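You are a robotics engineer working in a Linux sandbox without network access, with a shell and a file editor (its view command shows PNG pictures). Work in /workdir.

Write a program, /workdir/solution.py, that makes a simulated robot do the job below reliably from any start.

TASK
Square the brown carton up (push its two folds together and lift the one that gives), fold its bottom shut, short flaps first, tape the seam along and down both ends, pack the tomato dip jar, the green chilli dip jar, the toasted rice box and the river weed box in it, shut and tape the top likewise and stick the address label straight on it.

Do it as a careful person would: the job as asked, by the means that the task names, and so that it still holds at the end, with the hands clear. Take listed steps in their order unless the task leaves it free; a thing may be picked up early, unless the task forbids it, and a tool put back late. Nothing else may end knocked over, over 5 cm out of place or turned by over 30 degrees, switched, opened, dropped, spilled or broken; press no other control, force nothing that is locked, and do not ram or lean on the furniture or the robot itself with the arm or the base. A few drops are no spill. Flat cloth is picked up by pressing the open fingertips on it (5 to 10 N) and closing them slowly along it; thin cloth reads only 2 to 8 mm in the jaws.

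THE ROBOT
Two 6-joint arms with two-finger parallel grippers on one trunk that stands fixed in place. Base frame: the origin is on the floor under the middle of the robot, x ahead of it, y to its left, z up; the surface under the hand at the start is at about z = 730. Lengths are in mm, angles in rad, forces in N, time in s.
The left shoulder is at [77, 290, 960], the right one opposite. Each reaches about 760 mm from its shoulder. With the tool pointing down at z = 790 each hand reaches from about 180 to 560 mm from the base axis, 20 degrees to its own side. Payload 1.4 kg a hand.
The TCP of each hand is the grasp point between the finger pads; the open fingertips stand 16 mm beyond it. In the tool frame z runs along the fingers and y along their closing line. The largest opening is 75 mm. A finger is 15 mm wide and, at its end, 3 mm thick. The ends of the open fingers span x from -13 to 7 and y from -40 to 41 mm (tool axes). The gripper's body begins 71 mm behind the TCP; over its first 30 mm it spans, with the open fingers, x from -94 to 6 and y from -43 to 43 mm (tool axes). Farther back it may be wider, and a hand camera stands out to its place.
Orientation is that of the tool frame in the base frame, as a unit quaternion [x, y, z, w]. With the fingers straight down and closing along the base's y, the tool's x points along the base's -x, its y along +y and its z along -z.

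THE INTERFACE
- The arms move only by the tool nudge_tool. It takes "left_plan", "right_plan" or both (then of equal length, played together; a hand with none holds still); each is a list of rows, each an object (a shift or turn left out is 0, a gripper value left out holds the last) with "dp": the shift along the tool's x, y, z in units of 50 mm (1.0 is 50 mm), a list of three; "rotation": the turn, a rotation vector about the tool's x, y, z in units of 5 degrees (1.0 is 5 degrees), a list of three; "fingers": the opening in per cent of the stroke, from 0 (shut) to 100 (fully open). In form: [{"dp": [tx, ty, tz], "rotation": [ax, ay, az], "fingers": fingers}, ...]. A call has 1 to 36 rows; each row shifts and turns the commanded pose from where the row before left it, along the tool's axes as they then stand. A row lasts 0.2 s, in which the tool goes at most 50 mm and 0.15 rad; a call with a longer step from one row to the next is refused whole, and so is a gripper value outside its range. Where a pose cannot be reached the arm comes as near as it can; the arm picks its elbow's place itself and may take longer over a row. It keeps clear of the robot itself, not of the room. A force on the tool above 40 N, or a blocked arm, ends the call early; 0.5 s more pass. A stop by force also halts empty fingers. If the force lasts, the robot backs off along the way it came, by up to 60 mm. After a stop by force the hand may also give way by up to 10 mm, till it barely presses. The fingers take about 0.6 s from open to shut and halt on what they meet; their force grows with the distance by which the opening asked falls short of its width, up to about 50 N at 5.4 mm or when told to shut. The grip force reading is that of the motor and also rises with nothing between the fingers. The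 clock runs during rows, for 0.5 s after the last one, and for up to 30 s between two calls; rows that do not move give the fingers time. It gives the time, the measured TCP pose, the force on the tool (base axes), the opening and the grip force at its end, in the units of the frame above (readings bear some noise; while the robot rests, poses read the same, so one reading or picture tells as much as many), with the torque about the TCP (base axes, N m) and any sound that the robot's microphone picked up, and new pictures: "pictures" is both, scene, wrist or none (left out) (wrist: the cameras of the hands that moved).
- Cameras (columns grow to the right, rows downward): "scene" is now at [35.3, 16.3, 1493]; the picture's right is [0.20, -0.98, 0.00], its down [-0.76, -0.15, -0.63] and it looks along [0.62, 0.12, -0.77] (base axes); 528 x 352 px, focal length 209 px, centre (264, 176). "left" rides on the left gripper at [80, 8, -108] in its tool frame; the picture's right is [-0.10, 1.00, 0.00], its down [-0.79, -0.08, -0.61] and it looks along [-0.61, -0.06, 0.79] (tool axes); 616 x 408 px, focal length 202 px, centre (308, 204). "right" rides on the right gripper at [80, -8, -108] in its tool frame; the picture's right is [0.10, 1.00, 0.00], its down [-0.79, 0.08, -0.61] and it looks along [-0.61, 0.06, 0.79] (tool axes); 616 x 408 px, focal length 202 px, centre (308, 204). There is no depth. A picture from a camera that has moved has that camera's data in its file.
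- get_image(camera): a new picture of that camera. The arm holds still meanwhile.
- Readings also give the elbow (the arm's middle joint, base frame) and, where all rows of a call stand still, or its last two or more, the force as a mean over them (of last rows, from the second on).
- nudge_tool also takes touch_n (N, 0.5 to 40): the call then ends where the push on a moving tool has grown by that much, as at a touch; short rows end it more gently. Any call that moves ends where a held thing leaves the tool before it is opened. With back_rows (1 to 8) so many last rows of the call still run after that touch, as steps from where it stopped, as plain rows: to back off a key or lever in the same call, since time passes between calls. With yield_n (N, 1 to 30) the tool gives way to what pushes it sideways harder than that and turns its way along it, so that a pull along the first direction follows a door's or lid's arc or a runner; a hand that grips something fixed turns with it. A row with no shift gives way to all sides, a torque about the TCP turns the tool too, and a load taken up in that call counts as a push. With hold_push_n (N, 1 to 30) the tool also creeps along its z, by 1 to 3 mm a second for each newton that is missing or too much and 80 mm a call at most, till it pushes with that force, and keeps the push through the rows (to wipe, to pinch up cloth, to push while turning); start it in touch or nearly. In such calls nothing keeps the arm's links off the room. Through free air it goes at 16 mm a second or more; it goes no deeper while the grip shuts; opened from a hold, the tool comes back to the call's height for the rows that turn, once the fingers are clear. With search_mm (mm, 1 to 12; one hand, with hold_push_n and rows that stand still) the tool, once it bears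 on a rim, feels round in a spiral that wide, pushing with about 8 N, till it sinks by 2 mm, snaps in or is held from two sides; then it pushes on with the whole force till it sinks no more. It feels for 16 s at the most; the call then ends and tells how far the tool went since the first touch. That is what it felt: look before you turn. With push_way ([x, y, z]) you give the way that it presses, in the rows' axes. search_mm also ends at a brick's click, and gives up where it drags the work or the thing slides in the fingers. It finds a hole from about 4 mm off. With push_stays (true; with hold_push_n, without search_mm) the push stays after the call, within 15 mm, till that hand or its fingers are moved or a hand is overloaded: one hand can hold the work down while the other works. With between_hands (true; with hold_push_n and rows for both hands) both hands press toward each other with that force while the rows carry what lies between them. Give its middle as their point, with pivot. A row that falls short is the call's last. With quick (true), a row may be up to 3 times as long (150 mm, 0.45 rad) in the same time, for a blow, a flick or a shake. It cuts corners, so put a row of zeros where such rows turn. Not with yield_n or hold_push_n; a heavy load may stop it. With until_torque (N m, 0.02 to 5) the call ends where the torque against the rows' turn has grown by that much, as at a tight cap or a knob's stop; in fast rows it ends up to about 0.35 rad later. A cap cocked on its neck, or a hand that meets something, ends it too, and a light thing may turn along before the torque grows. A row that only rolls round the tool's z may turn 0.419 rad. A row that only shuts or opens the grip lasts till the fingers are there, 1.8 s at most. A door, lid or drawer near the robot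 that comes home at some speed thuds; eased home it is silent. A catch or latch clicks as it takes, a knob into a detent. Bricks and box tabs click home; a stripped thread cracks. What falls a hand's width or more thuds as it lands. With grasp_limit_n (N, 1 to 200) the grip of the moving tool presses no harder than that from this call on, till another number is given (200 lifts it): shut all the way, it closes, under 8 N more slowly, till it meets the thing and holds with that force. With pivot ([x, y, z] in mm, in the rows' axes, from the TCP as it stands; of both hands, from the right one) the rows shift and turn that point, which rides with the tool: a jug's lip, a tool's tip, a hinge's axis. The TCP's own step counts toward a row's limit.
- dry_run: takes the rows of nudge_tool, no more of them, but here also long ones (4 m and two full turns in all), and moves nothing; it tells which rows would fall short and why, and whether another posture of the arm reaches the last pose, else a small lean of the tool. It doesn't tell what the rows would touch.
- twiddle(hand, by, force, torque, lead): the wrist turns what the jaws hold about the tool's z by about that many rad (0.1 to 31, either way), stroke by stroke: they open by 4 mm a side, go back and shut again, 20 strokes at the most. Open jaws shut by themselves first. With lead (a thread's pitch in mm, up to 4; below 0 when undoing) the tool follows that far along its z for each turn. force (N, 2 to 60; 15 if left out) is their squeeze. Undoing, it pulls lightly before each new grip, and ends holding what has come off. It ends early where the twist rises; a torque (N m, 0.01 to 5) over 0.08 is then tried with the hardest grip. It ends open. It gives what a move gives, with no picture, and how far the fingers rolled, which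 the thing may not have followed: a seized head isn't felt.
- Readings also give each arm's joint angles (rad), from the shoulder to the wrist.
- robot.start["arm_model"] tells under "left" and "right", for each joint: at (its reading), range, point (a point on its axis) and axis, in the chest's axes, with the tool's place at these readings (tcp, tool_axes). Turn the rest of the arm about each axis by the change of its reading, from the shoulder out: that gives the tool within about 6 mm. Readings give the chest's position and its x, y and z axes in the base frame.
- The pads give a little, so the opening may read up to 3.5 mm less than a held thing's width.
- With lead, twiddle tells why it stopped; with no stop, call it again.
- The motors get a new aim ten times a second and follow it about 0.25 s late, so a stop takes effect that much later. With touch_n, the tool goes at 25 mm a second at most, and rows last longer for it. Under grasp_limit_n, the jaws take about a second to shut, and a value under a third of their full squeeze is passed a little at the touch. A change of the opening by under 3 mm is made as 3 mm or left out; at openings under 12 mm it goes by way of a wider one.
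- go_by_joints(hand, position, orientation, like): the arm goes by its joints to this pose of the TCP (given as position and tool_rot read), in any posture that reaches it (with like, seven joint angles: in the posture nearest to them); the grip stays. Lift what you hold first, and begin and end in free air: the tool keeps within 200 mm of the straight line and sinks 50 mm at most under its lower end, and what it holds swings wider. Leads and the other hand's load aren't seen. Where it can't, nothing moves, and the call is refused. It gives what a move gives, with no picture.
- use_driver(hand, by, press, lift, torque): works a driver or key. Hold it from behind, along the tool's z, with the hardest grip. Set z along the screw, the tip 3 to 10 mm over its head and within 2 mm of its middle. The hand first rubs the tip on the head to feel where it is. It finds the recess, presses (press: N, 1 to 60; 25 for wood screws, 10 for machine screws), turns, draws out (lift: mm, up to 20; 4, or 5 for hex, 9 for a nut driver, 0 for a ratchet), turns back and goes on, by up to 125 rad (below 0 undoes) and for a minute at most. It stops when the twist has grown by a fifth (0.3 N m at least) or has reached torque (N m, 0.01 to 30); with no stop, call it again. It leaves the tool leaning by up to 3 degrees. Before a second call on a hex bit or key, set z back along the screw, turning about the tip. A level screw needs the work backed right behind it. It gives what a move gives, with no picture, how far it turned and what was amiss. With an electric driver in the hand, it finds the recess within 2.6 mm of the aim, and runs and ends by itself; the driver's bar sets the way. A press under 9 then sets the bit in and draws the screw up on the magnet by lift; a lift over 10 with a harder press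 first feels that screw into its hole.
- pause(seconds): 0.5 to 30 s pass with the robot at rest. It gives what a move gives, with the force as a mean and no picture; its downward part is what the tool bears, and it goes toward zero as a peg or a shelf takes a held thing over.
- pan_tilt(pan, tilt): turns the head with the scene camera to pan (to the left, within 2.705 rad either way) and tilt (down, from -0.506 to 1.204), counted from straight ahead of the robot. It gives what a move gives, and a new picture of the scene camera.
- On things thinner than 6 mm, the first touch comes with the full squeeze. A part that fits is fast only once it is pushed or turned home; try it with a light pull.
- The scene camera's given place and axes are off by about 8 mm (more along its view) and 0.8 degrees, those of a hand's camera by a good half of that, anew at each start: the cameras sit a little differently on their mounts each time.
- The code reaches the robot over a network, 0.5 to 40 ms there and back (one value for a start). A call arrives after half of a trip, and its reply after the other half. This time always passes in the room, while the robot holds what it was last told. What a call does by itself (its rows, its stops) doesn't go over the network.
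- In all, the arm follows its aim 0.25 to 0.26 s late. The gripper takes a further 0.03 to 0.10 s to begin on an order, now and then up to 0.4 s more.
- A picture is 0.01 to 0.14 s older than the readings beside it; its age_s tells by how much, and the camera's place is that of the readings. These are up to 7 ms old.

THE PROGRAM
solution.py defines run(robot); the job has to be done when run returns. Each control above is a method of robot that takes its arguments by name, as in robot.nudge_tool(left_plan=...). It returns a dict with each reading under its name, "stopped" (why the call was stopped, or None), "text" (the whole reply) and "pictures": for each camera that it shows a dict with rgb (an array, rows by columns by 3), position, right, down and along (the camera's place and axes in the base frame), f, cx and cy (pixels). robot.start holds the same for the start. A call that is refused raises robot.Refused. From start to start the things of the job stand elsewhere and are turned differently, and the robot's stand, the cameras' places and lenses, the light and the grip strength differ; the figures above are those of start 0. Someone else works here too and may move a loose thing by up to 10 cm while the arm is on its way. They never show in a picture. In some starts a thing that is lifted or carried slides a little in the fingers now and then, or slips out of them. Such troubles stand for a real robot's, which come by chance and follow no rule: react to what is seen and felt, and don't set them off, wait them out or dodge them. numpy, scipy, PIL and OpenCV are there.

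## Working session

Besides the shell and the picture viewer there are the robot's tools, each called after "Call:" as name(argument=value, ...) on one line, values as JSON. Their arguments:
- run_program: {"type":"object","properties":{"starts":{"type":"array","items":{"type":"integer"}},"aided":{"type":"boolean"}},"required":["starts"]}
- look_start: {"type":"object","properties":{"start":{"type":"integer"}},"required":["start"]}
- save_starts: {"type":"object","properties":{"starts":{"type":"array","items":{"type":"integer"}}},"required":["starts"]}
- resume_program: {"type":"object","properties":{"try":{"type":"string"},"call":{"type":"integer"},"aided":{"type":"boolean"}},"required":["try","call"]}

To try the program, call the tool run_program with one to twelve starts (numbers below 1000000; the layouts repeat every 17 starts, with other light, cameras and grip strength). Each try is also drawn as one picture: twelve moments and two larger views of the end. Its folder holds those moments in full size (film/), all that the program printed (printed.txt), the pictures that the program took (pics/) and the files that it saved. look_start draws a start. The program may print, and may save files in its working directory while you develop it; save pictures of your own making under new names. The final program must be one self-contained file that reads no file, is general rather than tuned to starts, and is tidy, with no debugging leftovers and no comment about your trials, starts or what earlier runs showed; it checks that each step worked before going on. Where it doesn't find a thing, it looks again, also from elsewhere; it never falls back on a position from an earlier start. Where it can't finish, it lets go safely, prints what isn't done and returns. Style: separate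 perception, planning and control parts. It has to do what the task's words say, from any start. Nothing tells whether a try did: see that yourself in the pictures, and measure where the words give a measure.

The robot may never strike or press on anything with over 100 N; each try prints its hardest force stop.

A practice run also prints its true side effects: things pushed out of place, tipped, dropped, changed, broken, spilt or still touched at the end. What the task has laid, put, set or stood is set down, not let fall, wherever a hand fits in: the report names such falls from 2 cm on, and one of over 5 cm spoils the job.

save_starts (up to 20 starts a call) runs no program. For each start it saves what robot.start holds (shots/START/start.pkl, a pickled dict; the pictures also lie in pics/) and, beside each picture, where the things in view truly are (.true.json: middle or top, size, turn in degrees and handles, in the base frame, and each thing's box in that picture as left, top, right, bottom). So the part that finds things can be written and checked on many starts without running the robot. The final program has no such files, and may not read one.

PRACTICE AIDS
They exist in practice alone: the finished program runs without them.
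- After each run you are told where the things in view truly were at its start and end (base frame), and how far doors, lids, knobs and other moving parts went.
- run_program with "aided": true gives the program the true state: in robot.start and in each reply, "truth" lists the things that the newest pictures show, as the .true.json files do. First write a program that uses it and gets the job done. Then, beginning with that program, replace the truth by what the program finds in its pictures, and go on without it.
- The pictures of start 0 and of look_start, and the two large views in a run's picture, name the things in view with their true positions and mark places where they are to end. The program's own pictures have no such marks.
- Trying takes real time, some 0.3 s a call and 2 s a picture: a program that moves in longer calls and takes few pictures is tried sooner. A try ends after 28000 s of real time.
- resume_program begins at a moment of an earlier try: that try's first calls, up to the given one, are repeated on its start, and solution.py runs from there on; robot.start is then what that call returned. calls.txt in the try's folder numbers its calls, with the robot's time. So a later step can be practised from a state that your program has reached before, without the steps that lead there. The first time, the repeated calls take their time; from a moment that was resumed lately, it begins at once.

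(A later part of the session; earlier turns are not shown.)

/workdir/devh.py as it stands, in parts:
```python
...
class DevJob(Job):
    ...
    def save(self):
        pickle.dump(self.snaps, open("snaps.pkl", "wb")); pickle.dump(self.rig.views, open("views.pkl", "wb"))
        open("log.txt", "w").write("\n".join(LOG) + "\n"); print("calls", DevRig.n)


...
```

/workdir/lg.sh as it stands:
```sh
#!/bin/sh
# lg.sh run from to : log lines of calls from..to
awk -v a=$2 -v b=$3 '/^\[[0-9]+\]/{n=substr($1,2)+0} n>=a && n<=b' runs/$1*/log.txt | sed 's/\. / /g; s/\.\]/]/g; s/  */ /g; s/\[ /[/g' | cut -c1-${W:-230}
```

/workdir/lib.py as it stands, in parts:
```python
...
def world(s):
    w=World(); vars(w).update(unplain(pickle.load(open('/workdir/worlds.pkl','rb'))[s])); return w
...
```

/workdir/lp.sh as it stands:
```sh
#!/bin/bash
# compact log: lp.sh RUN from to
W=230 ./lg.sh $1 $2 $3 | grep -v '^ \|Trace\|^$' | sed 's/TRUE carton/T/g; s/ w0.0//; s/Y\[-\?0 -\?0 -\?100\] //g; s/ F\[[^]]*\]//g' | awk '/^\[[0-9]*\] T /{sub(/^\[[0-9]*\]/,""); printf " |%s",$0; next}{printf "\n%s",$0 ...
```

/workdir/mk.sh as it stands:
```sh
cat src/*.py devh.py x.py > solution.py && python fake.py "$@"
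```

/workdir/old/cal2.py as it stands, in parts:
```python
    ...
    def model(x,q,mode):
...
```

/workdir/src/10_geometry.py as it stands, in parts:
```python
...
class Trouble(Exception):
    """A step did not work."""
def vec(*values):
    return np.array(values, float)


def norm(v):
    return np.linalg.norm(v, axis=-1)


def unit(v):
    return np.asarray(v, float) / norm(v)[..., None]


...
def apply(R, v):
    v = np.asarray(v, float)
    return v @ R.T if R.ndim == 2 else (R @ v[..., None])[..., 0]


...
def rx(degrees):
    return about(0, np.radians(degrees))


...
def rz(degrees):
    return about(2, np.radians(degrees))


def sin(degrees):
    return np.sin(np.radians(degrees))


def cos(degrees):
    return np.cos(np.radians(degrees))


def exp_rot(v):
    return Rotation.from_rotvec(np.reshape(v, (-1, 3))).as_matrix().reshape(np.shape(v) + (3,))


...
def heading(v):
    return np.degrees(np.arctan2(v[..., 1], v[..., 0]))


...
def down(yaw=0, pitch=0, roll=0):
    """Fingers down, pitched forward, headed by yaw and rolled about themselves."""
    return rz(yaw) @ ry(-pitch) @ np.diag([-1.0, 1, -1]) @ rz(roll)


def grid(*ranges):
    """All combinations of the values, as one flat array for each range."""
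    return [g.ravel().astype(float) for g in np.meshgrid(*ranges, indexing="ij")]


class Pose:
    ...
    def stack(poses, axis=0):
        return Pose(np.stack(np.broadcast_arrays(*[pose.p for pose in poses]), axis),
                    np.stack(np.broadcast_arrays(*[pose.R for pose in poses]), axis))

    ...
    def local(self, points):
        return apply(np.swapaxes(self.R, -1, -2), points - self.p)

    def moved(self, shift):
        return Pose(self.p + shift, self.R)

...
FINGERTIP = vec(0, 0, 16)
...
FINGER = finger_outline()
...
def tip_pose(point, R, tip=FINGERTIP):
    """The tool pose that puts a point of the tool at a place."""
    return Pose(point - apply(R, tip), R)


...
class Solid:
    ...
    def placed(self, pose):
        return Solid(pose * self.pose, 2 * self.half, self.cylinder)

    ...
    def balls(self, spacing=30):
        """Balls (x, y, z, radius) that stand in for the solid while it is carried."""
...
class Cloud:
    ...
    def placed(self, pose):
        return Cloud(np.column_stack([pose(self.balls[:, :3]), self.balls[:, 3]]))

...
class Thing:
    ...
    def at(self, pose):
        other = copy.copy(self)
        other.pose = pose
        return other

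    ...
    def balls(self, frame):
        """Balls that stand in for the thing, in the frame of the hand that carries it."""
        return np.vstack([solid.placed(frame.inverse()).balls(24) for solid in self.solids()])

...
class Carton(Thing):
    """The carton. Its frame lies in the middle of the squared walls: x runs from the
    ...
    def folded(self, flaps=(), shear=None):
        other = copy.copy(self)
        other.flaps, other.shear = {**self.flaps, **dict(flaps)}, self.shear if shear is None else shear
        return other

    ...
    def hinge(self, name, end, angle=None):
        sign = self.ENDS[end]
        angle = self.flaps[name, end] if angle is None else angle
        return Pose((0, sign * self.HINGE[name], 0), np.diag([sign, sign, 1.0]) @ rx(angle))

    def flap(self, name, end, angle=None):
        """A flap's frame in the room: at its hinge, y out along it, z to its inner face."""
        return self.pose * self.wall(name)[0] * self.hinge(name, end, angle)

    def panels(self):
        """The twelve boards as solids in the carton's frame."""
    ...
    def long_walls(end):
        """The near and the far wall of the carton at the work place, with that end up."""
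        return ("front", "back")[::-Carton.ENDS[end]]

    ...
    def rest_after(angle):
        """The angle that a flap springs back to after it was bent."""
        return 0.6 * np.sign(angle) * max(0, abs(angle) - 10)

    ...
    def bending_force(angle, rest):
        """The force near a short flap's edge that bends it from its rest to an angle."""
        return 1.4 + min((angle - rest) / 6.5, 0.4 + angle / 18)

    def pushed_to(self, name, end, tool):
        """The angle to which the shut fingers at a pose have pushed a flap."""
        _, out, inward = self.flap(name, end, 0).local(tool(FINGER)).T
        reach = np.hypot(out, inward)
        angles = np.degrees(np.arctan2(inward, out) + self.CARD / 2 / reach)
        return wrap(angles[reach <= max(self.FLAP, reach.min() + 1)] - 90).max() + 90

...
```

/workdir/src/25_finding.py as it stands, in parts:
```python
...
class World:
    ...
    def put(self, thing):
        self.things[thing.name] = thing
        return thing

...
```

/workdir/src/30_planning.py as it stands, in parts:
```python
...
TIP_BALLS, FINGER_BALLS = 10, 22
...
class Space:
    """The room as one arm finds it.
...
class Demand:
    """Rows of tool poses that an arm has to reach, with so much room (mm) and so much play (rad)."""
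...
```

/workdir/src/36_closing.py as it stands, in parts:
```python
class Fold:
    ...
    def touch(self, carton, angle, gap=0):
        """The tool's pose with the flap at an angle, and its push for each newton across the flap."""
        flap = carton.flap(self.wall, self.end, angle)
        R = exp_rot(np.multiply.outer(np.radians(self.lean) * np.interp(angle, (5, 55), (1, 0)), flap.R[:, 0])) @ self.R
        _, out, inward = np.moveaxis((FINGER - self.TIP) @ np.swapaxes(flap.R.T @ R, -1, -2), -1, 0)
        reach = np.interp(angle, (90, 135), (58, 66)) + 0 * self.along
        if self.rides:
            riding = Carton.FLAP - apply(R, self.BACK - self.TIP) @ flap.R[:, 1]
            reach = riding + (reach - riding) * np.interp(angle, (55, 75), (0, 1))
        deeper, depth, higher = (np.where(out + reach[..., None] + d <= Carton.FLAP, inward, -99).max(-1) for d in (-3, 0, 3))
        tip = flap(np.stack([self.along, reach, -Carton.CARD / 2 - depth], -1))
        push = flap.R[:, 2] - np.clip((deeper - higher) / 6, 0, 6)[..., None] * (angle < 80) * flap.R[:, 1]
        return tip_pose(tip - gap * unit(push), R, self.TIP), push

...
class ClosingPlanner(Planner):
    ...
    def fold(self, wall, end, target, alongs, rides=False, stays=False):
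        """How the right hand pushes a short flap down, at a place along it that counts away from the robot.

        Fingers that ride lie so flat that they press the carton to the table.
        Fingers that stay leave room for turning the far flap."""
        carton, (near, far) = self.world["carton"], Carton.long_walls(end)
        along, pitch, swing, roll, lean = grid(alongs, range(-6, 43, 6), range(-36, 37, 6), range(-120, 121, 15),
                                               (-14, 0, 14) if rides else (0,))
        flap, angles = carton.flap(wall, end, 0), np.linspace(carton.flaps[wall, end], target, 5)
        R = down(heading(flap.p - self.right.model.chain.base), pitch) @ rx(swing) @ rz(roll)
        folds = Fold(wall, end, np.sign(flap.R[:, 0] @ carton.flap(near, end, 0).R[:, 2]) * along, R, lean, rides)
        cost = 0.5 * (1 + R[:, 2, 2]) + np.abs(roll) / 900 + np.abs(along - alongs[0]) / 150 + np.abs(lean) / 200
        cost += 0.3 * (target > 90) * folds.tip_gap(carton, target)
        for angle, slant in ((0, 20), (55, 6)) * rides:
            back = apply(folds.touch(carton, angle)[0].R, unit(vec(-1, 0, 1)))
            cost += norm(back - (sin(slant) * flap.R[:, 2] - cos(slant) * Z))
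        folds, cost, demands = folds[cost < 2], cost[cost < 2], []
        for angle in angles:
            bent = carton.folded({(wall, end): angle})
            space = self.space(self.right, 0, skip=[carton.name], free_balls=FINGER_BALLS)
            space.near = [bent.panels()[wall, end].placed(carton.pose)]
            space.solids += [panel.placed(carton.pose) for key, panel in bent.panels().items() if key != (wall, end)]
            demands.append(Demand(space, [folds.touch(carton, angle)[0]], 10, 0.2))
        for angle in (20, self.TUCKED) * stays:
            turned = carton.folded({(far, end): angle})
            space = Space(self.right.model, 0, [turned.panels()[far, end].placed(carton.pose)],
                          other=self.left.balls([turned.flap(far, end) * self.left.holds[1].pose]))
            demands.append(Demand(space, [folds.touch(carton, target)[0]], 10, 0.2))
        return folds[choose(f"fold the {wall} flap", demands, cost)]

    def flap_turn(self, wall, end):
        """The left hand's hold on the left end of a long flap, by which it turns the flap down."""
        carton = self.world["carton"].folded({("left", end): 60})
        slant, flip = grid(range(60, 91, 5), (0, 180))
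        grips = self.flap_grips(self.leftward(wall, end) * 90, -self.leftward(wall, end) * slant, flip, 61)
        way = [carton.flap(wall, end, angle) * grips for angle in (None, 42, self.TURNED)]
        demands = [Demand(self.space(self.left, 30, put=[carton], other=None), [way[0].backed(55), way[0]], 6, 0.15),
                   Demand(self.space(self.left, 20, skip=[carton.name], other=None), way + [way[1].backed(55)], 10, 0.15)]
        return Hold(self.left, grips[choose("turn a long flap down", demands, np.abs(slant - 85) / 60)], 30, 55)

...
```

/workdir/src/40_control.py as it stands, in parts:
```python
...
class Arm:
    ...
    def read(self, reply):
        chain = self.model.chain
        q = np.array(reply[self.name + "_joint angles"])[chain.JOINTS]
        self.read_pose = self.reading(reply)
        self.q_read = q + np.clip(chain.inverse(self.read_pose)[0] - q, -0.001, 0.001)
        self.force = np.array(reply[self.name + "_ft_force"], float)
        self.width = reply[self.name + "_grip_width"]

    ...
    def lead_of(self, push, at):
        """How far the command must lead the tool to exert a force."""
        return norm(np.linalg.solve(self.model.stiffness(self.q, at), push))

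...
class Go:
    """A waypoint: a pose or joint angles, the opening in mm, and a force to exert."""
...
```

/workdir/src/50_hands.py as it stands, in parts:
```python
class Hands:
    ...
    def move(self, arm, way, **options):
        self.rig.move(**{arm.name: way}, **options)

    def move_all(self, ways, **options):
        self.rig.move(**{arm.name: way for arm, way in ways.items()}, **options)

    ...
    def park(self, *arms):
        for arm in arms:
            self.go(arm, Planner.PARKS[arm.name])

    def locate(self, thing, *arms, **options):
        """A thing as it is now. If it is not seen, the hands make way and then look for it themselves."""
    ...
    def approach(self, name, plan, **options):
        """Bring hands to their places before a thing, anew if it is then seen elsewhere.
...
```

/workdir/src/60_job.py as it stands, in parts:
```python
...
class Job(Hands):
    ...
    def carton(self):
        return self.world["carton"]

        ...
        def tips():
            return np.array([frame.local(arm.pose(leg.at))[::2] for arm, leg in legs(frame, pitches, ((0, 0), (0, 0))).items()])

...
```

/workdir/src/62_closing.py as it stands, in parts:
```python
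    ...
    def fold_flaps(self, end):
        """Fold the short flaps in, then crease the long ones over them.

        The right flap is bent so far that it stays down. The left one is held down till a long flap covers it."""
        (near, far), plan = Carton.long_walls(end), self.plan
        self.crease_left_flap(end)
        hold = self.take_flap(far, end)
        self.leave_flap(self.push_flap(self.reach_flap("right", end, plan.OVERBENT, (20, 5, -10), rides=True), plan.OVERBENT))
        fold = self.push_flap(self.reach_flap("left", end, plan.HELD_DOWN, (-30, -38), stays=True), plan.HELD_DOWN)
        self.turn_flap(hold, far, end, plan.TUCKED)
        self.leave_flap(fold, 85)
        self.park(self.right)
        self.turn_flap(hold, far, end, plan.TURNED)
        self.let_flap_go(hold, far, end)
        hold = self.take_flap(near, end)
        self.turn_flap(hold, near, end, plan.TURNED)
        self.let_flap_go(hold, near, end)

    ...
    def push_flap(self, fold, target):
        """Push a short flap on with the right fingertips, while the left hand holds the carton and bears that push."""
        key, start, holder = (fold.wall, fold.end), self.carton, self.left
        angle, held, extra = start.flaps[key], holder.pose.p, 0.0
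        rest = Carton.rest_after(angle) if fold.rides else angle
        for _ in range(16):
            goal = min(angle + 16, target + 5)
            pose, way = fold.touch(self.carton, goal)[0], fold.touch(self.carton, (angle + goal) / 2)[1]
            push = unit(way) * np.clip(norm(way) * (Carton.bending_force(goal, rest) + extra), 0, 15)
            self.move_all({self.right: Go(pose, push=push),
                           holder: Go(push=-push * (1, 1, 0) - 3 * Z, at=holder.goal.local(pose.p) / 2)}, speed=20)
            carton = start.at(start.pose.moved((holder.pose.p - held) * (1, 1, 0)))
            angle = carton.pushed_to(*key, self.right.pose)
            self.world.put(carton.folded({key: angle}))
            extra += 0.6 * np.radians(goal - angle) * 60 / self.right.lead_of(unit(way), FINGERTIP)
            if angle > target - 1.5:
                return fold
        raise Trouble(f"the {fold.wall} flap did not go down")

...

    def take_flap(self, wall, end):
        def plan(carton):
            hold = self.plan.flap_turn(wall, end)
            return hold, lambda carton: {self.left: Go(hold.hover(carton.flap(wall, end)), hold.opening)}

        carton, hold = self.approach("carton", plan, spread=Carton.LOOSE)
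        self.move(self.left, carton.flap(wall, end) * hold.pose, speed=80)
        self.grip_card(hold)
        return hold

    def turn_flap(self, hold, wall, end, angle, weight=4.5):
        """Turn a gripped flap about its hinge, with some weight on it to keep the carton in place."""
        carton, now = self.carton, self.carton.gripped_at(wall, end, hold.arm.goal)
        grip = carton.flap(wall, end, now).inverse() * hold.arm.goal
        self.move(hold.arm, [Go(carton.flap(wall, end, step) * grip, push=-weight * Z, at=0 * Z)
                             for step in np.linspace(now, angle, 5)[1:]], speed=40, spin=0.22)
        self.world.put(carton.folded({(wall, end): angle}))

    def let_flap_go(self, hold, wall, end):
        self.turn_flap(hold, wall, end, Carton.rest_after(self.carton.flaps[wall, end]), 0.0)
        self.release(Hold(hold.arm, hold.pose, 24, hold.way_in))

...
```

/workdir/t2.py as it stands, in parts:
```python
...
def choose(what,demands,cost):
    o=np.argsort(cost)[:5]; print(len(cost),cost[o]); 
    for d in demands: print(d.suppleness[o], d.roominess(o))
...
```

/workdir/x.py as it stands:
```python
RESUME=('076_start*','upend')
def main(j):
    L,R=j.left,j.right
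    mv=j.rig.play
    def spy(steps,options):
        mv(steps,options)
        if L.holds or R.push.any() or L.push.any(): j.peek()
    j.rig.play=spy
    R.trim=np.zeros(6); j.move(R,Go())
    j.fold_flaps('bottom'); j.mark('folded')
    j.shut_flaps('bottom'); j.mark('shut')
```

Call:
resume_program(try="076_start5", call=191, aided=true)

```text
start 5: the program ran to its end; ended at 274 s after 73 calls; force stops 0; side effects: carton back bottom is still touched; carton right bottom is still touched; picture: runs/086_start5/film.png
truly, at the start (base frame, mm): brown carton middle [442.0, -131.0, 732.0], turned -83.0 degrees; tomato dip jar middle [474.0, 133.0, 763.0], turned -75.0 degrees; brown carton inside top [400.0, -136.0, 808.0], turned -83.0 degrees; green chilli dip jar middle [381.0, 132.0, 763.0], turned -157.0 degrees; toasted rice box middle [627.0, 25.0, 750.0], turned 73.0 degrees; river weed box middle [582.0, 121.0, 747.0], turned -123.0 degrees; address label middle [736.0, 132.0, 805.0], turned -97.0 degrees; brown carton left bottom flap middle [356.0, -112.0, 738.0], turned to 0.0 degrees (shut 90.0, open 0.0); brown carton front bottom flap middle [356.0, -142.0, 732.0], turned to 0.0 degrees (shut 90.0, open 0.0); brown carton left wall middle [438.0, -101.0, 738.0], turned to 2.0 degrees (shut 90.0, open 0.0); brown carton back bottom flap middle [376.0, -291.0, 741.0], turned to 0.0 degrees (shut 90.0, open 0.0); black die middle [516.0, 440.0, 742.0], turned -90.0 degrees; brass die middle [516.0, 360.0, 742.0], turned -90.0 degrees; brown carton back wall middle [461.0, -280.0, 741.0], turned to 178.0 degrees (shut 90.0, open 0.0); brown carton left top flap middle [520.0, -91.0, 738.0], turned to 0.0 degrees (shut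 90.0, open 0.0); brown carton front top flap middle [528.0, -120.0, 732.0], turned to 0.0 degrees (shut 90.0, open 0.0)
truly, at the end (base frame, mm): brown carton middle [432.0, -202.0, 854.0], turned -52.0 degrees; tomato dip jar middle [464.0, 170.0, 763.0], turned -75.0 degrees; brown carton inside top [492.0, -155.0, 896.0], turned -52.0 degrees; green chilli dip jar middle [381.0, 132.0, 763.0], turned -157.0 degrees; toasted rice box middle [627.0, 25.0, 750.0], turned 73.0 degrees; river weed box middle [582.0, 121.0, 747.0], turned -123.0 degrees; address label middle [736.0, 132.0, 805.0], turned -97.0 degrees; brown carton right bottom flap middle [547.0, -220.0, 918.0], turned to 58.4 degrees (shut 90.0, open 0.0); brown carton right wall middle [563.0, -248.0, 854.0], turned to 82.1 degrees (shut 90.0, open 0.0); brown carton left bottom flap middle [441.0, -93.0, 933.0], turned to 25.0 degrees (shut 90.0, open 0.0); brown carton back bottom flap middle [569.0, -121.0, 940.0], turned to -8.9 degrees (shut 90.0, open 0.0); brown carton front bottom flap middle [431.0, -202.0, 940.0], turned to -1.4 degrees (shut 90.0, open 0.0); brown carton back wall middle [564.0, -125.0, 854.0], turned to 97.9 degrees (shut 90.0, open 0.0); brown carton left wall middle [433.0, -79.0, 854.0], turned to 82.1 degrees (shut 90.0, open 0.0); brown carton right top flap middle [563.0, -248.0, 771.0], turned to 0.0 degrees (shut 90.0, open 0.0); brown carton back top flap middle [564.0, -125.0, 768.0], turned to 0.4 degrees (shut 90.0, open 0.0)
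truly, parts that move: brown carton left bottom flap turns from 90 (shut) to 0 (open) degrees: 0 at the start, 0 to 53.1 on the way, 25 at the end; brown carton front bottom flap turns from 90 (shut) to 0 (open) degrees: 0 at the start, -1.9 to 0 on the way, -1.4 at the end; brown carton left wall turns from 90 (shut) to 0 (open) degrees: 2 at the start, 2 to 85.7 on the way, 82.1 at the end; brown carton back bottom flap turns from 90 (shut) to 0 (open) degrees: 0 at the start, -8.9 to 0 on the way, -8.9 at the end; brown carton back wall turns from 90 (shut) to 0 (open) degrees: 178 at the start, 94.3 to 178 on the way, 97.9 at the end; brown carton left top flap turns from 90 (shut) to 0 (open) degrees: 0 at the start, 0 to 0 on the way, 0 at the end; brown carton front top flap turns from 90 (shut) to 0 (open) degrees: 0 at the start, -0.2 to 0.2 on the way, 0.2 at the end; brown carton right bottom flap turns from 90 (shut) to 0 (open) degrees: -0 at the start, -0 to 58.4 on the way, 58.4 at the end
[264] !! Trouble('the right flap did not go down') fold_flaps:2346 push_flap:2404
calls 264
```

```bash
cd /workdir; ./lp.sh 086 199 265 | cut -c1-230 | head -44; ls runs/086_start5/pics | tail -5; cat mont.py | head -30
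```

```text
[199] R [414 -63 966] lag[1 2 1] p[0 -0 -7] | T [496 -159 854] yaw -51 sh 85 Bb=-8
[201] R [447 -113 936] lag[-1 6 5] p[0 -0 -7] | T [496 -159 854] yaw -52 sh 86 Bb=-8 Lb=53
[203] R [418 -67 978] lag[-0 2 8]
[205] find ['right'] carton [492 -159 854] yaw -52 Y[-1 1 -100] sh 86 Bb=-9 Lb=23 | moved [-0 1 -0] | T [496 -159 854] yaw -52 sh 86 Bb=-8 Lb=25
[205] plan flap_turn 0.0s Hold(left <[-90 61 0] x[-9 -100 0] z[100 -9 0]> 30)
[206] R [131 -565 983] lag[0 -0 2]
[208] L [490 -13 970] lag[-2 -1 -4] w29.6
[210] find ['left'] carton [491 -161 853] yaw -52 Y[-1 -0 -100] sh 86 Bb=-8 Lb=25 | moved [-1 -1 -1] | T [496 -159 854] yaw -52 sh 86 Bb=-8 Lb=25
[211] L [487 -13 968] lag[-1 -2 -3] w29.6
[212] L [486 -15 965] lag[-0 0 -1] w29.6
[213] L [516 -58 959] lag[2 -0 1] w29.6
[214] L [517 -59 959] lag[2 1 1] w2.6
[214] plan fold 0.3s Fold(right -5.0 z[12 -20 -97] x[56 -79 23])
[215] R [584 -273 987] lag[0 -1 -0] | T [495 -160 854] yaw -52 sh 84 Bb=-8 Lb=25
[218] find ['right'] carton [492 -162 854] yaw -52 Y[-1 0 -100] sh 85 Bb=-9 Lb=23 | moved [1 -2 0] | T [495 -160 854] yaw -52 sh 84 Bb=-8 Lb=25
[219] R [584 -276 987] lag[0 -2 -0] | T [495 -160 854] yaw -52 sh 84 Bb=-8 Lb=25
[221] R [584 -279 989] lag[-0 1 -2] | T [495 -160 854] yaw -52 sh 84 Bb=-8 Lb=25
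[223] R [584 -278 984] lag[0 0 3] | T [495 -160 854] yaw -52 sh 84 Bb=-8 Lb=25
[225] R [584 -279 984] lag[0 1 3] | T [495 -160 854] yaw -52 sh 84 Bb=-8 Lb=25
[227] R [580 -275 970] lag[-0 3 0] | T [495 -160 854] yaw -52 sh 84 Bb=-8 Lb=25
[229] R [580 -272 968] lag[0 1 3] p[-0 0 -7] | T [495 -160 854] yaw -52 sh 84 Bb=-8 Lb=25
[231] R [546 -226 928] lag[4 0 13] p[-0 0 -7] | T [494 -158 854] yaw -52 sh 84 Rb=54 Bb=-8 Lb=25
[233] L [518 -59 961] lag[0 1 -1] p[1 -2 -3] w2.6 R [547 -227 926] lag[-8 21 -7] p[-1 2 -6] | T [492 -155 854] yaw -52 sh 82 Rb=56 Bb=-8 Lb=25
[235] L [518 -59 961] lag[1 1 -1] p[1 -2 -3] w2.6 R [546 -227 925] lag[-7 22 -9] p[-1 2 -7] | T [492 -155 854] yaw -52 sh 82 Rb=56 Bb=-8 Lb=25
[237] L [518 -59 961] lag[0 1 -1] p[2 -2 -3] w2.6 R [547 -227 926] lag[-8 22 -11] p[-2 2 -8] | T [492 -155 854] yaw -52 sh 82 Rb=56 Bb=-8 Lb=25
[239] L [518 -59 961] lag[0 1 -1] p[2 -3 -3] w2.6 R [550 -226 927] lag[-11 20 -11] p[-2 3 -10] | T [492 -155 854] yaw -52 sh 82 Rb=57 Bb=-8 Lb=25
[241] L [518 -59 961] lag[0 0 -1] p[2 -4 -3] w2.6 R [552 -225 926] lag[-12 19 -9] p[-2 4 -11] | T [492 -155 854] yaw -52 sh 82 Rb=57 Bb=-9 Lb=25
[243] L [519 -58 961] lag[0 0 -1] p[3 -4 -3] w2.6 R [552 -225 927] lag[-13 19 -10] p[-3 4 -13] | T [492 -155 854] yaw -52 sh 82 Rb=57 Bb=-9 Lb=25
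[245] L [519 -58 960] lag[-0 -0 -1] p[3 -5 -3] w2.6 R [552 -226 927] lag[-12 20 -9] p[-3 5 -14] | T [492 -155 854] yaw -52 sh 82 Rb=58 Bb=-9 Lb=25
[247] L [519 -58 961] lag[0 0 -1] p[3 -5 -3] w2.6 R [552 -225 927] lag[-12 20 -9] p[-3 5 -14] | T [492 -155 854] yaw -52 sh 82 Rb=58 Bb=-9 Lb=25
[249] L [518 -59 960] lag[0 0 -0] p[3 -5 -3] w2.6 R [552 -225 927] lag[-13 19 -9] p[-3 5 -14] | T [492 -155 854] yaw -52 sh 82 Rb=58 Bb=-9 Lb=25
[251] L [518 -59 960] lag[0 0 -1] p[3 -5 -3] w2.6 R [552 -225 927] lag[-13 19 -9] p[-3 5 -14] | T [492 -155 854] yaw -52 sh 82 Rb=58 Bb=-9 Lb=25
[253] L [518 -59 961] lag[0 0 -1] p[3 -5 -3] w2.6 R [552 -225 926] lag[-13 19 -9] p[-3 5 -14] | T [492 -155 854] yaw -52 sh 82 Rb=58 Bb=-9 Lb=25
[255] L [519 -58 961] lag[-0 0 -1] p[3 -5 -3] w2.6 R [552 -226 926] lag[-13 20 -9] p[-3 5 -14] | T [492 -155 854] yaw -52 sh 82 Rb=58 Bb=-9 Lb=25
[257] L [519 -58 961] lag[-0 0 -1] p[3 -4 -3] w2.6 R [552 -226 927] lag[-12 20 -10] p[-3 4 -14] | T [492 -155 854] yaw -52 sh 82 Rb=58 Bb=-9 Lb=25
[259] L [519 -58 961] lag[-0 -0 -1] p[3 -5 -3] w2.8 R [552 -226 927] lag[-12 20 -9] p[-3 5 -14] | T [492 -155 854] yaw -52 sh 82 Rb=58 Bb=-9 Lb=25
[261] L [519 -58 961] lag[-0 -0 -1] p[3 -5 -3] w2.8 R [552 -226 926] lag[-12 20 -9] p[-3 5 -14] | T [492 -155 854] yaw -52 sh 82 Rb=58 Bb=-9 Lb=25
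[263] L [519 -58 961] lag[0 0 -1] p[3 -5 -3] w2.8 R [552 -226 927] lag[-12 20 -9] p[-3 5 -14] | T [492 -155 854] yaw -52 sh 82 Rb=58 Bb=-9 Lb=25
<run_path>.Trouble: the right flap did not go down
[264] !! Trouble('the right flap did not go down') fold_flaps:2346 push_flap:2404
294_scene.png
296_scene.json
296_scene.png
298_scene.json
298_scene.png
import sys
from PIL import Image, ImageDraw
import os
# usage: mont.py out cols scale files...
out,cols,sc=sys.argv[1],int(sys.argv[2]),float(sys.argv[3]); fs=sys.argv[4:]
ims=[Image.open(f).convert('RGB') for f in fs]
ims=[i.resize((int(i.width*sc),int(i.height*sc)),Image.LANCZOS) for i in ims]
w=max(i.width for i in ims);h=max(i.height for i in ims)
W=Image.new('RGB',(w*cols,h*((len(ims)+cols-1)//cols)))
d=ImageDraw.Draw(W)
for k,i in enumerate(ims):
    W.paste(i,((k%cols)*w,(k//cols)*h)); d.text(((k%cols)*w+3,(k//cols)*h+3),os.path.basename(fs[k]),fill=(255,255,0))
W.save(out)
```

```bash
cd /workdir; python3 -c "
from PIL import Image
im=Image.open('runs/086_start5/film.png'); print(im.size)"; ls runs/086_start5/film
```

```text
(1280, 1000)
00_211s.png
01_218s.png
02_236s.png
03_247s.png
04_249s.png
05_258s.png
06_262s.png
07_265s.png
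08_268s.png
09_271s.png
10_273s.png
11_274s.png
```

```bash
cd /workdir; python3 -c "
from PIL import Image
im=Image.open('runs/086_start5/film.png'); im.crop((0,540,1280,1000)).save('pics/a.png')"
```

```text
(no output)
```

View /workdir/pics/a.png

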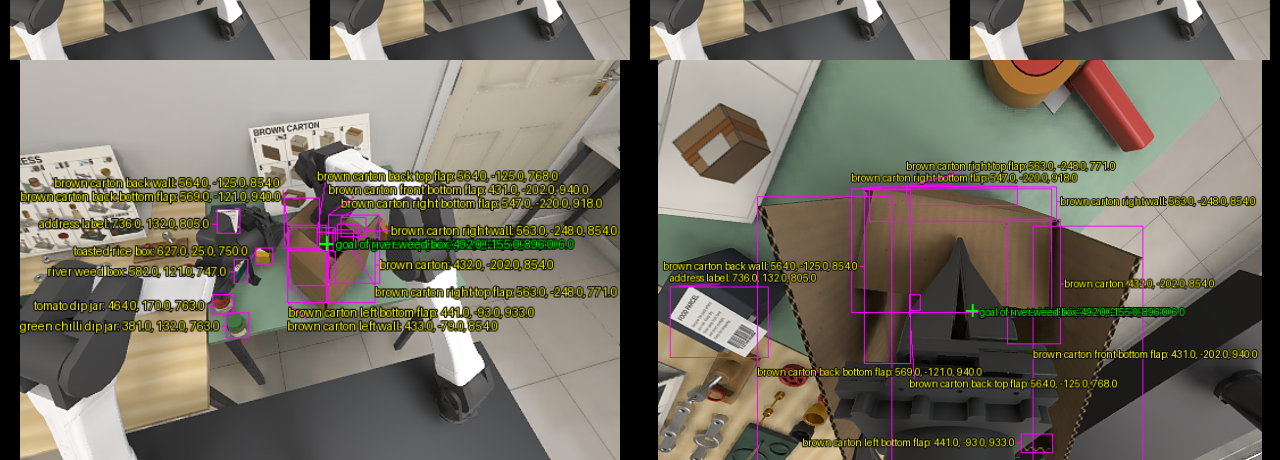

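```bash
cd /workdir; python3 - <<'E'
p='src/36_closing.py'; s=open(p).read()
s=s.replace("""        push = flap.R[:, 2] - np.clip((deeper - higher) / 6, 0, 6)[..., None] * (angle < 80) * flap.R[:, 1]
""","""        steep = np.clip((deeper - higher) / 6, 0, 6) * (angle < 80) if self.rides else np.tan(np.radians(np.clip(90 - angle, 0, 28)))
        push = flap.R[:, 2] - np.multiply.outer(steep + 0 * reach, flap.R[:, 1])
""")
s=s.replace("""        folds, cost, demands = folds[cost < 2]""","""        for angle in angles * (not rides):
            cost += 4 * np.maximum(0, 0.1 - R[:, :, 0] @ carton.flap(wall, end, angle).R[:, 2]) * (not rides)
        folds, cost, demands = folds[cost < 2]""").replace("for angle in angles * (not rides):","for angle in angles[:0 if rides else 3]:").replace(".R[:, 2]) * (not rides)",".R[:, 2])")
open(p,'w').write(s)
p='src/62_closing.py'; s=open(p).read()
s=s.replace("(20, 5, -10)","(52, 44)").replace("/ 2)}, speed=20)","/ 2)}, speed=12 if angle < 70 else 20)")
open(p,'w').write(s)
E
./mk.sh 5 2>&1 | tail -5; grep -n "plan fold\|plan flap" /tmp/fk/log5.txt
```

```text
5 2s ok calls 283
2:[192] plan fold 0.2s Fold(left 0.0 z[ -7.  32. -95.] x[-52.  80.  31.])
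13:[200] plan flap_turn 0.0s Hold(left <[-90.  61.   0.] x[  -9. -100.    0.] z[100.  -9.   0.]> 30)
20:[205] plan fold 0.2s Fold(right -44.0 z[ 39.  15. -91.] x[ 38. -93.   1.])
46:[229] plan fold 0.4s Fold(left -30.0 z[  7.  28. -96.] x[-67. -70. -25.])
77:[258] plan flap_turn 0.0s Hold(left <[90. 61.  0.] x[ 17. -98.   0.] z[-98. -17.   0.]> 30)
```

Call:
resume_program(try="076_start5", call=191, aided=true)

```text
start 5: the program ran to its end; ended at 273 s after 56 calls; force stops 0; side effects: carton back bottom is still touched; carton right bottom is still touched; picture: runs/087_start5/film.png
truly, at the start (base frame, mm): brown carton middle [442.0, -131.0, 732.0], turned -83.0 degrees; tomato dip jar middle [474.0, 133.0, 763.0], turned -75.0 degrees; brown carton inside top [400.0, -136.0, 808.0], turned -83.0 degrees; green chilli dip jar middle [381.0, 132.0, 763.0], turned -157.0 degrees; toasted rice box middle [627.0, 25.0, 750.0], turned 73.0 degrees; river weed box middle [582.0, 121.0, 747.0], turned -123.0 degrees; address label middle [736.0, 132.0, 805.0], turned -97.0 degrees; brown carton left bottom flap middle [356.0, -112.0, 738.0], turned to 0.0 degrees (shut 90.0, open 0.0); brown carton front bottom flap middle [356.0, -142.0, 732.0], turned to 0.0 degrees (shut 90.0, open 0.0); brown carton left wall middle [438.0, -101.0, 738.0], turned to 2.0 degrees (shut 90.0, open 0.0); brown carton back bottom flap middle [376.0, -291.0, 741.0], turned to 0.0 degrees (shut 90.0, open 0.0); black die middle [516.0, 440.0, 742.0], turned -90.0 degrees; brass die middle [516.0, 360.0, 742.0], turned -90.0 degrees; brown carton back wall middle [461.0, -280.0, 741.0], turned to 178.0 degrees (shut 90.0, open 0.0); brown carton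 left top flap middle [520.0, -91.0, 738.0], turned to 0.0 degrees (shut 90.0, open 0.0); brown carton front top flap middle [528.0, -120.0, 732.0], turned to 0.0 degrees (shut 90.0, open 0.0)
truly, at the end (base frame, mm): brown carton middle [434.0, -197.0, 854.0], turned -52.0 degrees; tomato dip jar middle [464.0, 170.0, 763.0], turned -75.0 degrees; brown carton inside top [494.0, -149.0, 896.0], turned -52.0 degrees; green chilli dip jar middle [381.0, 132.0, 763.0], turned -157.0 degrees; toasted rice box middle [627.0, 25.0, 750.0], turned 73.0 degrees; river weed box middle [582.0, 121.0, 747.0], turned -123.0 degrees; address label middle [736.0, 132.0, 805.0], turned -97.0 degrees; brown carton right bottom flap middle [554.0, -220.0, 925.0], turned to 45.4 degrees (shut 90.0, open 0.0); brown carton left bottom flap middle [443.0, -89.0, 933.0], turned to 24.8 degrees (shut 90.0, open 0.0); brown carton right wall middle [567.0, -243.0, 854.0], turned to 80.4 degrees (shut 90.0, open 0.0); brown carton back bottom flap middle [572.0, -118.0, 940.0], turned to -8.7 degrees (shut 90.0, open 0.0); brown carton back wall middle [568.0, -122.0, 854.0], turned to 99.6 degrees (shut 90.0, open 0.0); brown carton left wall middle [435.0, -75.0, 854.0], turned to 80.4 degrees (shut 90.0, open 0.0); brown carton front bottom flap middle [433.0, -197.0, 940.0], turned to -1.7 degrees (shut 90.0, open 0.0); brown carton right top flap middle [567.0, -243.0, 772.0], turned to 0.0 degrees (shut 90.0, open 0.0); brown carton back top flap middle [568.0, -122.0, 768.0], turned to 0.3 degrees (shut 90.0, open 0.0)
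truly, parts that move: brown carton left bottom flap turns from 90 (shut) to 0 (open) degrees: 0 at the start, 0 to 53.2 on the way, 24.8 at the end; brown carton front bottom flap turns from 90 (shut) to 0 (open) degrees: 0 at the start, -2.2 to 0 on the way, -1.7 at the end; brown carton left wall turns from 90 (shut) to 0 (open) degrees: 2 at the start, 2 to 85.7 on the way, 80.4 at the end; brown carton back bottom flap turns from 90 (shut) to 0 (open) degrees: 0 at the start, -8.8 to 0 on the way, -8.7 at the end; brown carton back wall turns from 90 (shut) to 0 (open) degrees: 178 at the start, 94.3 to 178 on the way, 99.6 at the end; brown carton left top flap turns from 90 (shut) to 0 (open) degrees: 0 at the start, 0 to 0 on the way, 0 at the end; brown carton front top flap turns from 90 (shut) to 0 (open) degrees: 0 at the start, -0.2 to 0 on the way, -0 at the end; brown carton right bottom flap turns from 90 (shut) to 0 (open) degrees: -0 at the start, -0 to 52.5 on the way, 45.4 at the end
[247] !! Trouble('a move ended early: stopped in row 4 (right hand): the arm was blocked; the commanded pose is now the measured one') fold_flaps:2349 push_flap:2399 move_all:1987 move:1788 spy:2613 play:2527 play:1851
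calls 247
```

```bash
cd /workdir; ./lp.sh 087 224 265 | cut -c1-230 | head -24
```

```text
 | T [499 -159 854] yaw -52 sh 84 Bb=-8 Lb=25
[225] R [619 -254 963] lag[-2 3 3] | T [499 -159 854] yaw -52 sh 84 Bb=-8 Lb=25
[227] R [620 -252 964] lag[-3 1 1] p[-0 0 -7] | T [499 -159 854] yaw -52 sh 84 Bb=-8 Lb=25
[229] R [581 -210 925] lag[4 8 14] p[-0 0 -7] | T [493 -151 854] yaw -52 sh 81 Rb=50 Bb=-8 Lb=25
[231] L [521 -57 962] lag[-1 -1 -2] p[1 -2 -3] w2.6 R [582 -211 925] lag[-8 26 -6] p[-1 2 -5] | T [493 -150 854] yaw -52 sh 81 Rb=51 Bb=-8 Lb=25
[233] L [521 -57 962] lag[-1 -1 -2] p[2 -2 -3] w2.6 R [582 -211 926] lag[-8 26 -7] p[-2 2 -6] | T [493 -150 854] yaw -52 sh 81 Rb=52 Bb=-8 Lb=25
[235] L [521 -57 962] lag[-2 -1 -2] p[2 -3 -3] w2.6 R [582 -211 926] lag[-7 26 -5] p[-2 3 -7] | T [493 -150 854] yaw -52 sh 81 Rb=52 Bb=-8 Lb=25
[237] L [521 -57 961] lag[-2 -1 -1] p[2 -3 -3] w2.6 R [582 -211 926] lag[-8 26 -6] p[-2 3 -8] | T [493 -150 854] yaw -52 sh 81 Rb=52 Bb=-9 Lb=25
[239] L [521 -57 961] lag[-2 -1 -1] p[3 -4 -3] w2.6 R [583 -210 927] lag[-8 25 -7] p[-3 4 -9] | T [493 -150 854] yaw -52 sh 81 Rb=52 Bb=-9 Lb=25
[241] L [522 -57 962] lag[-2 -1 -2] p[3 -4 -3] w2.6 R [584 -210 927] lag[-8 25 -5] p[-3 4 -10] | T [493 -150 854] yaw -52 sh 81 Rb=52 Bb=-9 Lb=25
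[243] L [522 -57 962] lag[-2 -1 -2] p[3 -5 -3] w2.6 R [584 -210 928] lag[-9 25 -6] p[-3 5 -11] | T [493 -150 854] yaw -52 sh 81 Rb=52 Bb=-9 Lb=25
[245] L [522 -57 961] lag[-2 -1 -1] p[4 -5 -3] w2.6 R [585 -210 928] lag[-9 24 -6] p[-4 5 -12] | T [493 -150 854] yaw -52 sh 81 Rb=52 Bb=-9 Lb=25
[247] STOP stopped in row 4 (right hand): the arm was blocked; the commanded pose is now the measured one
[247] L [521 -56 960] lag[0 0 0] w2.6 R [590 -214 929] lag[0 0 0]
<run_path>.Trouble: a move ended early: stopped in row 4 (right hand): the arm was blocked; the commanded pose is now the measured one
[247] !! Trouble('a move ended early: stopped in row 4 (right hand): the arm was blocked; the commanded pose is now the measured one') fold_flaps:2349 push_flap:2399 move_all:1987 move:1788 spy:2613 play:2527 play:1851
```

```bash
cd /workdir; cat > /tmp/new_fold.py <<'E'


class Fold:
    """Shut fingers that push a flap down at some place along its hinge. At first they lean more or less.

    They ride on the flap's edge with a point of their back, or push its face with their tips.
    The front corner of the tips grips the face, so that it can push more steeply than the face lies."""
    TIP, BACK = FINGER[:4].mean(0), vec(-27, 0, -4)

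    def __init__(self, wall, end, along, R, lean, way):
        self.wall, self.end, self.along, self.R, self.lean, self.way = wall, end, along, R, lean, way

    def __getitem__(self, rows):
        return Fold(self.wall, self.end, self.along[rows], self.R[rows], self.lean[rows], self.way)

    def touch(self, carton, angle, gap=0):
        """The tool's pose with the flap at an angle."""
        flap = carton.flap(self.wall, self.end, angle)
        R = exp_rot(np.multiply.outer(np.radians(self.lean) * np.interp(angle, (5, 55), (1, 0)), flap.R[:, 0])) @ self.R
        _, out, inward = np.moveaxis((FINGER - self.TIP) @ np.swapaxes(flap.R.T @ R, -1, -2), -1, 0)
        reach = np.interp(angle, (90, 135), (60, 66)) + 0 * self.along
        if self.way == "ride":
            reach = Carton.FLAP - apply(R, self.BACK - self.TIP) @ flap.R[:, 1]
        depth = np.where(out + reach[..., None] <= Carton.FLAP, inward, -99).max(-1)
        tip = flap(np.stack([self.along, reach, -Carton.CARD / 2 - depth], -1))
        return tip_pose(tip - gap * unit(self.push(carton, angle)), R, self.TIP)

    def push(self, carton, angle):
        """The fingers' push for each newton across the flap."""
        flap = carton.flap(self.wall, self.end, angle)
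        steeper = np.clip(90 - angle, 0, {"ride": 55, "grip": 28, "slide": 0}[self.way])
        return flap.R[:, 2] - np.tan(np.radians(steeper)) * flap.R[:, 1]

    def tip_gap(self, carton, angle):
        """How far the fingertips are from the flap's face."""
        pose = self.touch(carton, angle)
        corners = np.stack([pose(corner) for corner in FINGER[:4]], -2)
        return -carton.flap(self.wall, self.end, angle).local(corners)[..., 2].max(-1) - Carton.CARD / 2


class ClosingPlanner(Planner):
    """Plans the folding and the taping of the carton's upper end."""
    CREASED, HELD_DOWN, OVERBENT, TUCKED, TURNED = 68.0, 98.0, 150.0, 48.0, 76.0

    def leftward(self, wall, end):
        """The sign of the way to the left along a long flap."""
        carton = self.world["carton"]
        return -np.sign(carton.flap(wall, end).R[:, 0] @ carton.pose.R[:, 0])

    def fold(self, wall, end, way, target, alongs):
        """How the right hand pushes a short flap down, at a place along it that counts away from the robot.

        While the left hand holds the far flap, the fingers on the left flap leave room for turning it."""
        carton, (near, far) = self.world["carton"], Carton.long_walls(end)
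        along, pitch, swing, roll, lean = grid(alongs, range(-6, 43, 6), range(-36, 37, 6), range(-120, 121, 15),
                                               (-14, 0, 14) if way == "ride" else (0,))
        flap, angles = carton.flap(wall, end, 0), np.linspace(carton.flaps[wall, end], target, 5)
        R = down(heading(flap.p - self.right.model.chain.base), pitch) @ rx(swing) @ rz(roll)
        folds = Fold(wall, end, np.sign(flap.R[:, 0] @ carton.flap(near, end, 0).R[:, 2]) * along, R, lean, way)
        cost = 0.5 * (1 + R[:, 2, 2]) + np.abs(roll) / 900 + np.abs(along - alongs[0]) / 100 + np.abs(lean) / 200
        if way == "ride":
            for angle, slant in ((0, 20), (55, 6)):
                back = apply(folds.touch(carton, angle).R, unit(vec(-1, 0, 1)))
                cost += norm(back - (sin(slant) * flap.R[:, 2] - cos(slant) * Z))
        else:
            cost += 0.3 * (folds.tip_gap(carton, angles[0]) + folds.tip_gap(carton, target))
        for angle in (30, 60) * (way == "grip"):
            cost += 4 * np.maximum(0, 0.15 - R[:, :, 0] @ carton.flap(wall, end, angle).R[:, 2])
        folds, cost, demands = folds[cost < 2], cost[cost < 2], []
        for angle in angles:
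            bent = carton.folded({(wall, end): angle})
            space = self.space(self.right, 0, skip=[carton.name], free_balls=FINGER_BALLS)
            space.near = [bent.panels()[wall, end].placed(carton.pose)]
            space.solids += [panel.placed(carton.pose) for key, panel in bent.panels().items() if key != (wall, end)]
            demands.append(Demand(space, [folds.touch(carton, angle)], 10, 0.2))
        for angle in (20, self.TUCKED) if wall == "left" and self.left.holds else ():
            turned = carton.folded({(far, end): angle})
            space = Space(self.right.model, 0, [turned.panels()[far, end].placed(carton.pose)],
                          other=self.left.balls([turned.flap(far, end) * self.left.holds[1].pose]))
            demands.append(Demand(space, [folds.touch(carton, target)], 10, 0.2))
        return folds[choose(f"fold the {wall} flap", demands, cost)]

E
cat > /tmp/new_close.py <<'E'

    # ---------------------------------------------------------------- folding an end shut

    def fold_flaps(self, end):
        """Fold the short flaps in, then crease the long ones over them.

        The right flap is bent so far that it stays down. The left one is held down till a long flap covers it."""
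        (near, far), plan = Carton.long_walls(end), self.plan
        for wall in ("left", "right"):
            self.crease_flap(wall, end)
            self.leave_flap(self.push_flap(wall, end, "grip", plan.HELD_DOWN, (0, -15, 15)))
        hold = self.take_flap(far, end)
        self.leave_flap(self.push_flap("right", end, "slide", plan.OVERBENT, (52, 44, 36)))
        fold = self.push_flap("left", end, "grip", plan.HELD_DOWN, (-30, -38))
        self.turn_flap(hold, far, end, plan.TUCKED)
        self.leave_flap(fold, 85)
        self.park(self.right)
        self.turn_flap(hold, far, end, plan.TURNED)
        self.let_flap_go(hold, far, end)
        hold = self.take_flap(near, end)
        self.turn_flap(hold, near, end, plan.TURNED)
        self.let_flap_go(hold, near, end)

    def reach_flap(self, wall, end, *how):
        def plan(carton):
            fold = self.plan.fold(wall, end, *how)
            return fold, lambda carton: {self.right: Go(fold.touch(carton, carton.flaps[wall, end], 18), 0)}

        carton, fold = self.approach("carton", plan, spread=Carton.LOOSE)
        self.move(self.right, fold.touch(carton, carton.flaps[wall, end]), speed=60)
        return fold

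    def crease_flap(self, wall, end):
        """Ride an upright short flap down by its edge, with a weight that keeps the carton still."""
        key = (wall, end)
        for _ in range(4):
            if self.carton.flaps[key] > 18:
                return
            fold, carton = self.reach_flap(*key, "ride", self.plan.CREASED, (0, -15)), self.carton
            push = 0.4 * carton.flap(*key, 0).R[:, 2] - 7 * Z
            last = 3 + max(angle for angle in range(45, 72) if angle == 45 or fold.tip_gap(carton, angle) > 0.1)
            self.move(self.right, Go(push=push, at=Fold.BACK), speed=60)
            self.move(self.right, [Go(fold.touch(carton, angle), push=push, at=Fold.BACK)
                                   for angle in np.linspace(carton.flaps[key], last, 7)[1:]], speed=12)
            self.world.put(carton.folded({key: carton.pushed_to(*key, self.right.pose)}))
            self.leave_flap(fold)
            self.locate(self.carton, self.right, spread=Carton.LOOSE)
        raise Trouble(f"the {wall} flap could not be creased")

    def push_flap(self, wall, end, way, target, alongs):
        """Push a short flap down with the right fingertips. A left hand that holds the carton bears that push."""
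        fold, key, holder = self.reach_flap(wall, end, way, target, alongs), (wall, end), self.left
        start, held, extra = self.carton, holder.pose.p, 0.0
        angle = start.flaps[key]
        for _ in range(16):
            goal = min(angle + 16, target + 5)
            pose, way = fold.touch(self.carton, goal), fold.push(self.carton, (angle + 2 * goal) / 3)
            push = unit(way) * np.clip(norm(way) * (Carton.bending_force(goal, start.flaps[key]) + extra), 0, 15)
            legs = {self.right: Go(pose, push=push)}
            if holder.holds:
                legs[holder] = Go(push=-push * (1, 1, 0) - 3 * Z, at=holder.goal.local(pose.p) / 2)
            self.move_all(legs, speed=12 if angle < 70 else 20)
            carton = start.at(start.pose.moved((holder.pose.p - held) * (1, 1, 0)))
            angle = carton.pushed_to(*key, self.right.pose)
            self.world.put(carton.folded({key: angle}))
            extra += 0.6 * np.radians(goal - angle) * 60 / self.right.lead_of(unit(way), FINGERTIP)
            if angle > target - 1.5:
                return fold
        raise Trouble(f"the {wall} flap did not go down")

    def leave_flap(self, fold, rest=None):
        """Let a pushed flap come back to where it rests, and lift the fingers off it."""
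        key, carton = (fold.wall, fold.end), self.carton
        rest = rest or Carton.rest_after(carton.flaps[key])
        way = [Go(fold.touch(carton, angle), push=0 * Z) for angle in np.linspace(carton.flaps[key], rest, 4)]
        legs = {self.right: way + [fold.touch(carton, rest, 40)]}
        self.move_all({**legs, self.left: Go(push=-3 * Z, at=0 * Z)} if self.left.holds else legs, speed=80)
        self.world.put(carton.folded({key: rest}))

E
python3 - <<'E'
p='src/36_closing.py'; s=open(p).read()
s=open('/tmp/new_fold.py').read()+s[s.index("    def flap_turn"):]; open(p,'w').write(s)
p='src/62_closing.py'; s=open(p).read()
s=open('/tmp/new_close.py').read()+s[s.index("    def take_flap"):]; open(p,'w').write(s)
E
./mk.sh 5 2>&1 | tail -5; grep -n "plan fold\|plan flap" /tmp/fk/log5.txt
```

```text
5 2s ok calls 311
2:[192] plan fold 0.1s Fold(left 0.0 z[ -2.  23. -97.] x[-52.  83.  21.])
13:[200] plan fold 0.1s Fold(left 0.0 z[ 18.  11. -98.] x[-68. -71. -20.])
29:[214] plan fold 0.1s Fold(right -0.0 z[ 23. -29. -93.] x[ 29. -89.  35.])
40:[222] plan fold 0.1s Fold(right -0.0 z[ 29.  14. -95.] x[-95. -10. -31.])
56:[236] plan flap_turn 0.0s Hold(left <[-90.  61.   0.] x[  -9. -100.    0.] z[100.  -9.   0.]> 30)
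63:[241] plan fold 0.1s Fold(right -52.0 z[ 26.  34. -90.] x[ 43. -88. -20.])
85:[261] plan fold 0.3s Fold(left -30.0 z[-13.  40. -91.] x[-49. -82. -29.])
112:[286] plan flap_turn 0.0s Hold(left <[90. 61.  0.] x[ 17. -98.   0.] z[-98. -17.   0.]> 30)
```

Call:
resume_program(try="076_start5", call=191, aided=true)

```text
start 5: the program ran to its end; ended at 258 s after 56 calls; force stops 0; side effects: carton left is still touched; carton left bottom is still touched; picture: runs/088_start5/film.png
truly, at the start (base frame, mm): brown carton middle [442.0, -131.0, 732.0], turned -83.0 degrees; tomato dip jar middle [474.0, 133.0, 763.0], turned -75.0 degrees; brown carton inside top [400.0, -136.0, 808.0], turned -83.0 degrees; green chilli dip jar middle [381.0, 132.0, 763.0], turned -157.0 degrees; toasted rice box middle [627.0, 25.0, 750.0], turned 73.0 degrees; river weed box middle [582.0, 121.0, 747.0], turned -123.0 degrees; address label middle [736.0, 132.0, 805.0], turned -97.0 degrees; brown carton left bottom flap middle [356.0, -112.0, 738.0], turned to 0.0 degrees (shut 90.0, open 0.0); brown carton front bottom flap middle [356.0, -142.0, 732.0], turned to 0.0 degrees (shut 90.0, open 0.0); brown carton left wall middle [438.0, -101.0, 738.0], turned to 2.0 degrees (shut 90.0, open 0.0); brown carton back bottom flap middle [376.0, -291.0, 741.0], turned to 0.0 degrees (shut 90.0, open 0.0); black die middle [516.0, 440.0, 742.0], turned -90.0 degrees; brass die middle [516.0, 360.0, 742.0], turned -90.0 degrees; brown carton back wall middle [461.0, -280.0, 741.0], turned to 178.0 degrees (shut 90.0, open 0.0); brown carton left top flap middle [520.0, -91.0, 738.0], turned to 0.0 degrees (shut 90.0, open 0.0); brown carton front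 top flap middle [528.0, -120.0, 732.0], turned to 0.0 degrees (shut 90.0, open 0.0)
truly, at the end (base frame, mm): brown carton middle [477.0, -263.0, 857.0], turned -48.0 degrees; tomato dip jar middle [464.0, 170.0, 763.0], turned -75.0 degrees; green chilli dip jar middle [381.0, 132.0, 763.0], turned -157.0 degrees; toasted rice box middle [627.0, 25.0, 750.0], turned 73.0 degrees; river weed box middle [582.0, 121.0, 747.0], turned -123.0 degrees; address label middle [736.0, 132.0, 805.0], turned -97.0 degrees; brown carton left bottom flap middle [474.0, -147.0, 933.0], turned to 24.8 degrees (shut 90.0, open 0.0); brown carton left wall middle [466.0, -136.0, 854.0], turned to 86.3 degrees (shut 90.0, open 0.0); brown carton front bottom flap middle [474.0, -262.0, 943.0], turned to -1.4 degrees (shut 90.0, open 0.0); brown carton left top flap middle [467.0, -138.0, 771.0], turned to 0.0 degrees (shut 90.0, open 0.0); brown carton back bottom flap middle [599.0, -162.0, 943.0], turned to -7.9 degrees (shut 90.0, open 0.0); brown carton back wall middle [597.0, -168.0, 857.0], turned to 93.7 degrees (shut 90.0, open 0.0); brown carton front top flap middle [478.0, -265.0, 770.0], turned to 0.3 degrees (shut 90.0, open 0.0); brown carton back top flap middle [598.0, -170.0, 770.0], turned to 0.4 degrees (shut 90.0, open 0.0); brown carton right bottom flap middle [606.0, -293.0, 942.0], turned to -0.0 degrees (shut 90.0, open 0.0); brown carton right wall middle [608.0, -295.0, 860.0], turned to 86.3 degrees (shut 90.0, open 0.0)
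truly, parts that move: brown carton left bottom flap turns from 90 (shut) to 0 (open) degrees: 0 at the start, 0 to 52.7 on the way, 24.8 at the end; brown carton front bottom flap turns from 90 (shut) to 0 (open) degrees: 0 at the start, -1.7 to 0 on the way, -1.4 at the end; brown carton left wall turns from 90 (shut) to 0 (open) degrees: 2 at the start, 2 to 87 on the way, 86.3 at the end; brown carton back bottom flap turns from 90 (shut) to 0 (open) degrees: 0 at the start, -7.9 to 0 on the way, -7.9 at the end; brown carton back wall turns from 90 (shut) to 0 (open) degrees: 178 at the start, 93 to 178 on the way, 93.7 at the end; brown carton left top flap turns from 90 (shut) to 0 (open) degrees: 0 at the start, 0 to 0 on the way, 0 at the end; brown carton front top flap turns from 90 (shut) to 0 (open) degrees: 0 at the start, -0.2 to 0.5 on the way, 0.3 at the end; brown carton right bottom flap turns from 90 (shut) to 0 (open) degrees: -0 at the start, -0 to -0 on the way, -0 at the end
[247] !! Trouble('the left flap did not go down') fold_flaps:2354 push_flap:2412
calls 247
```

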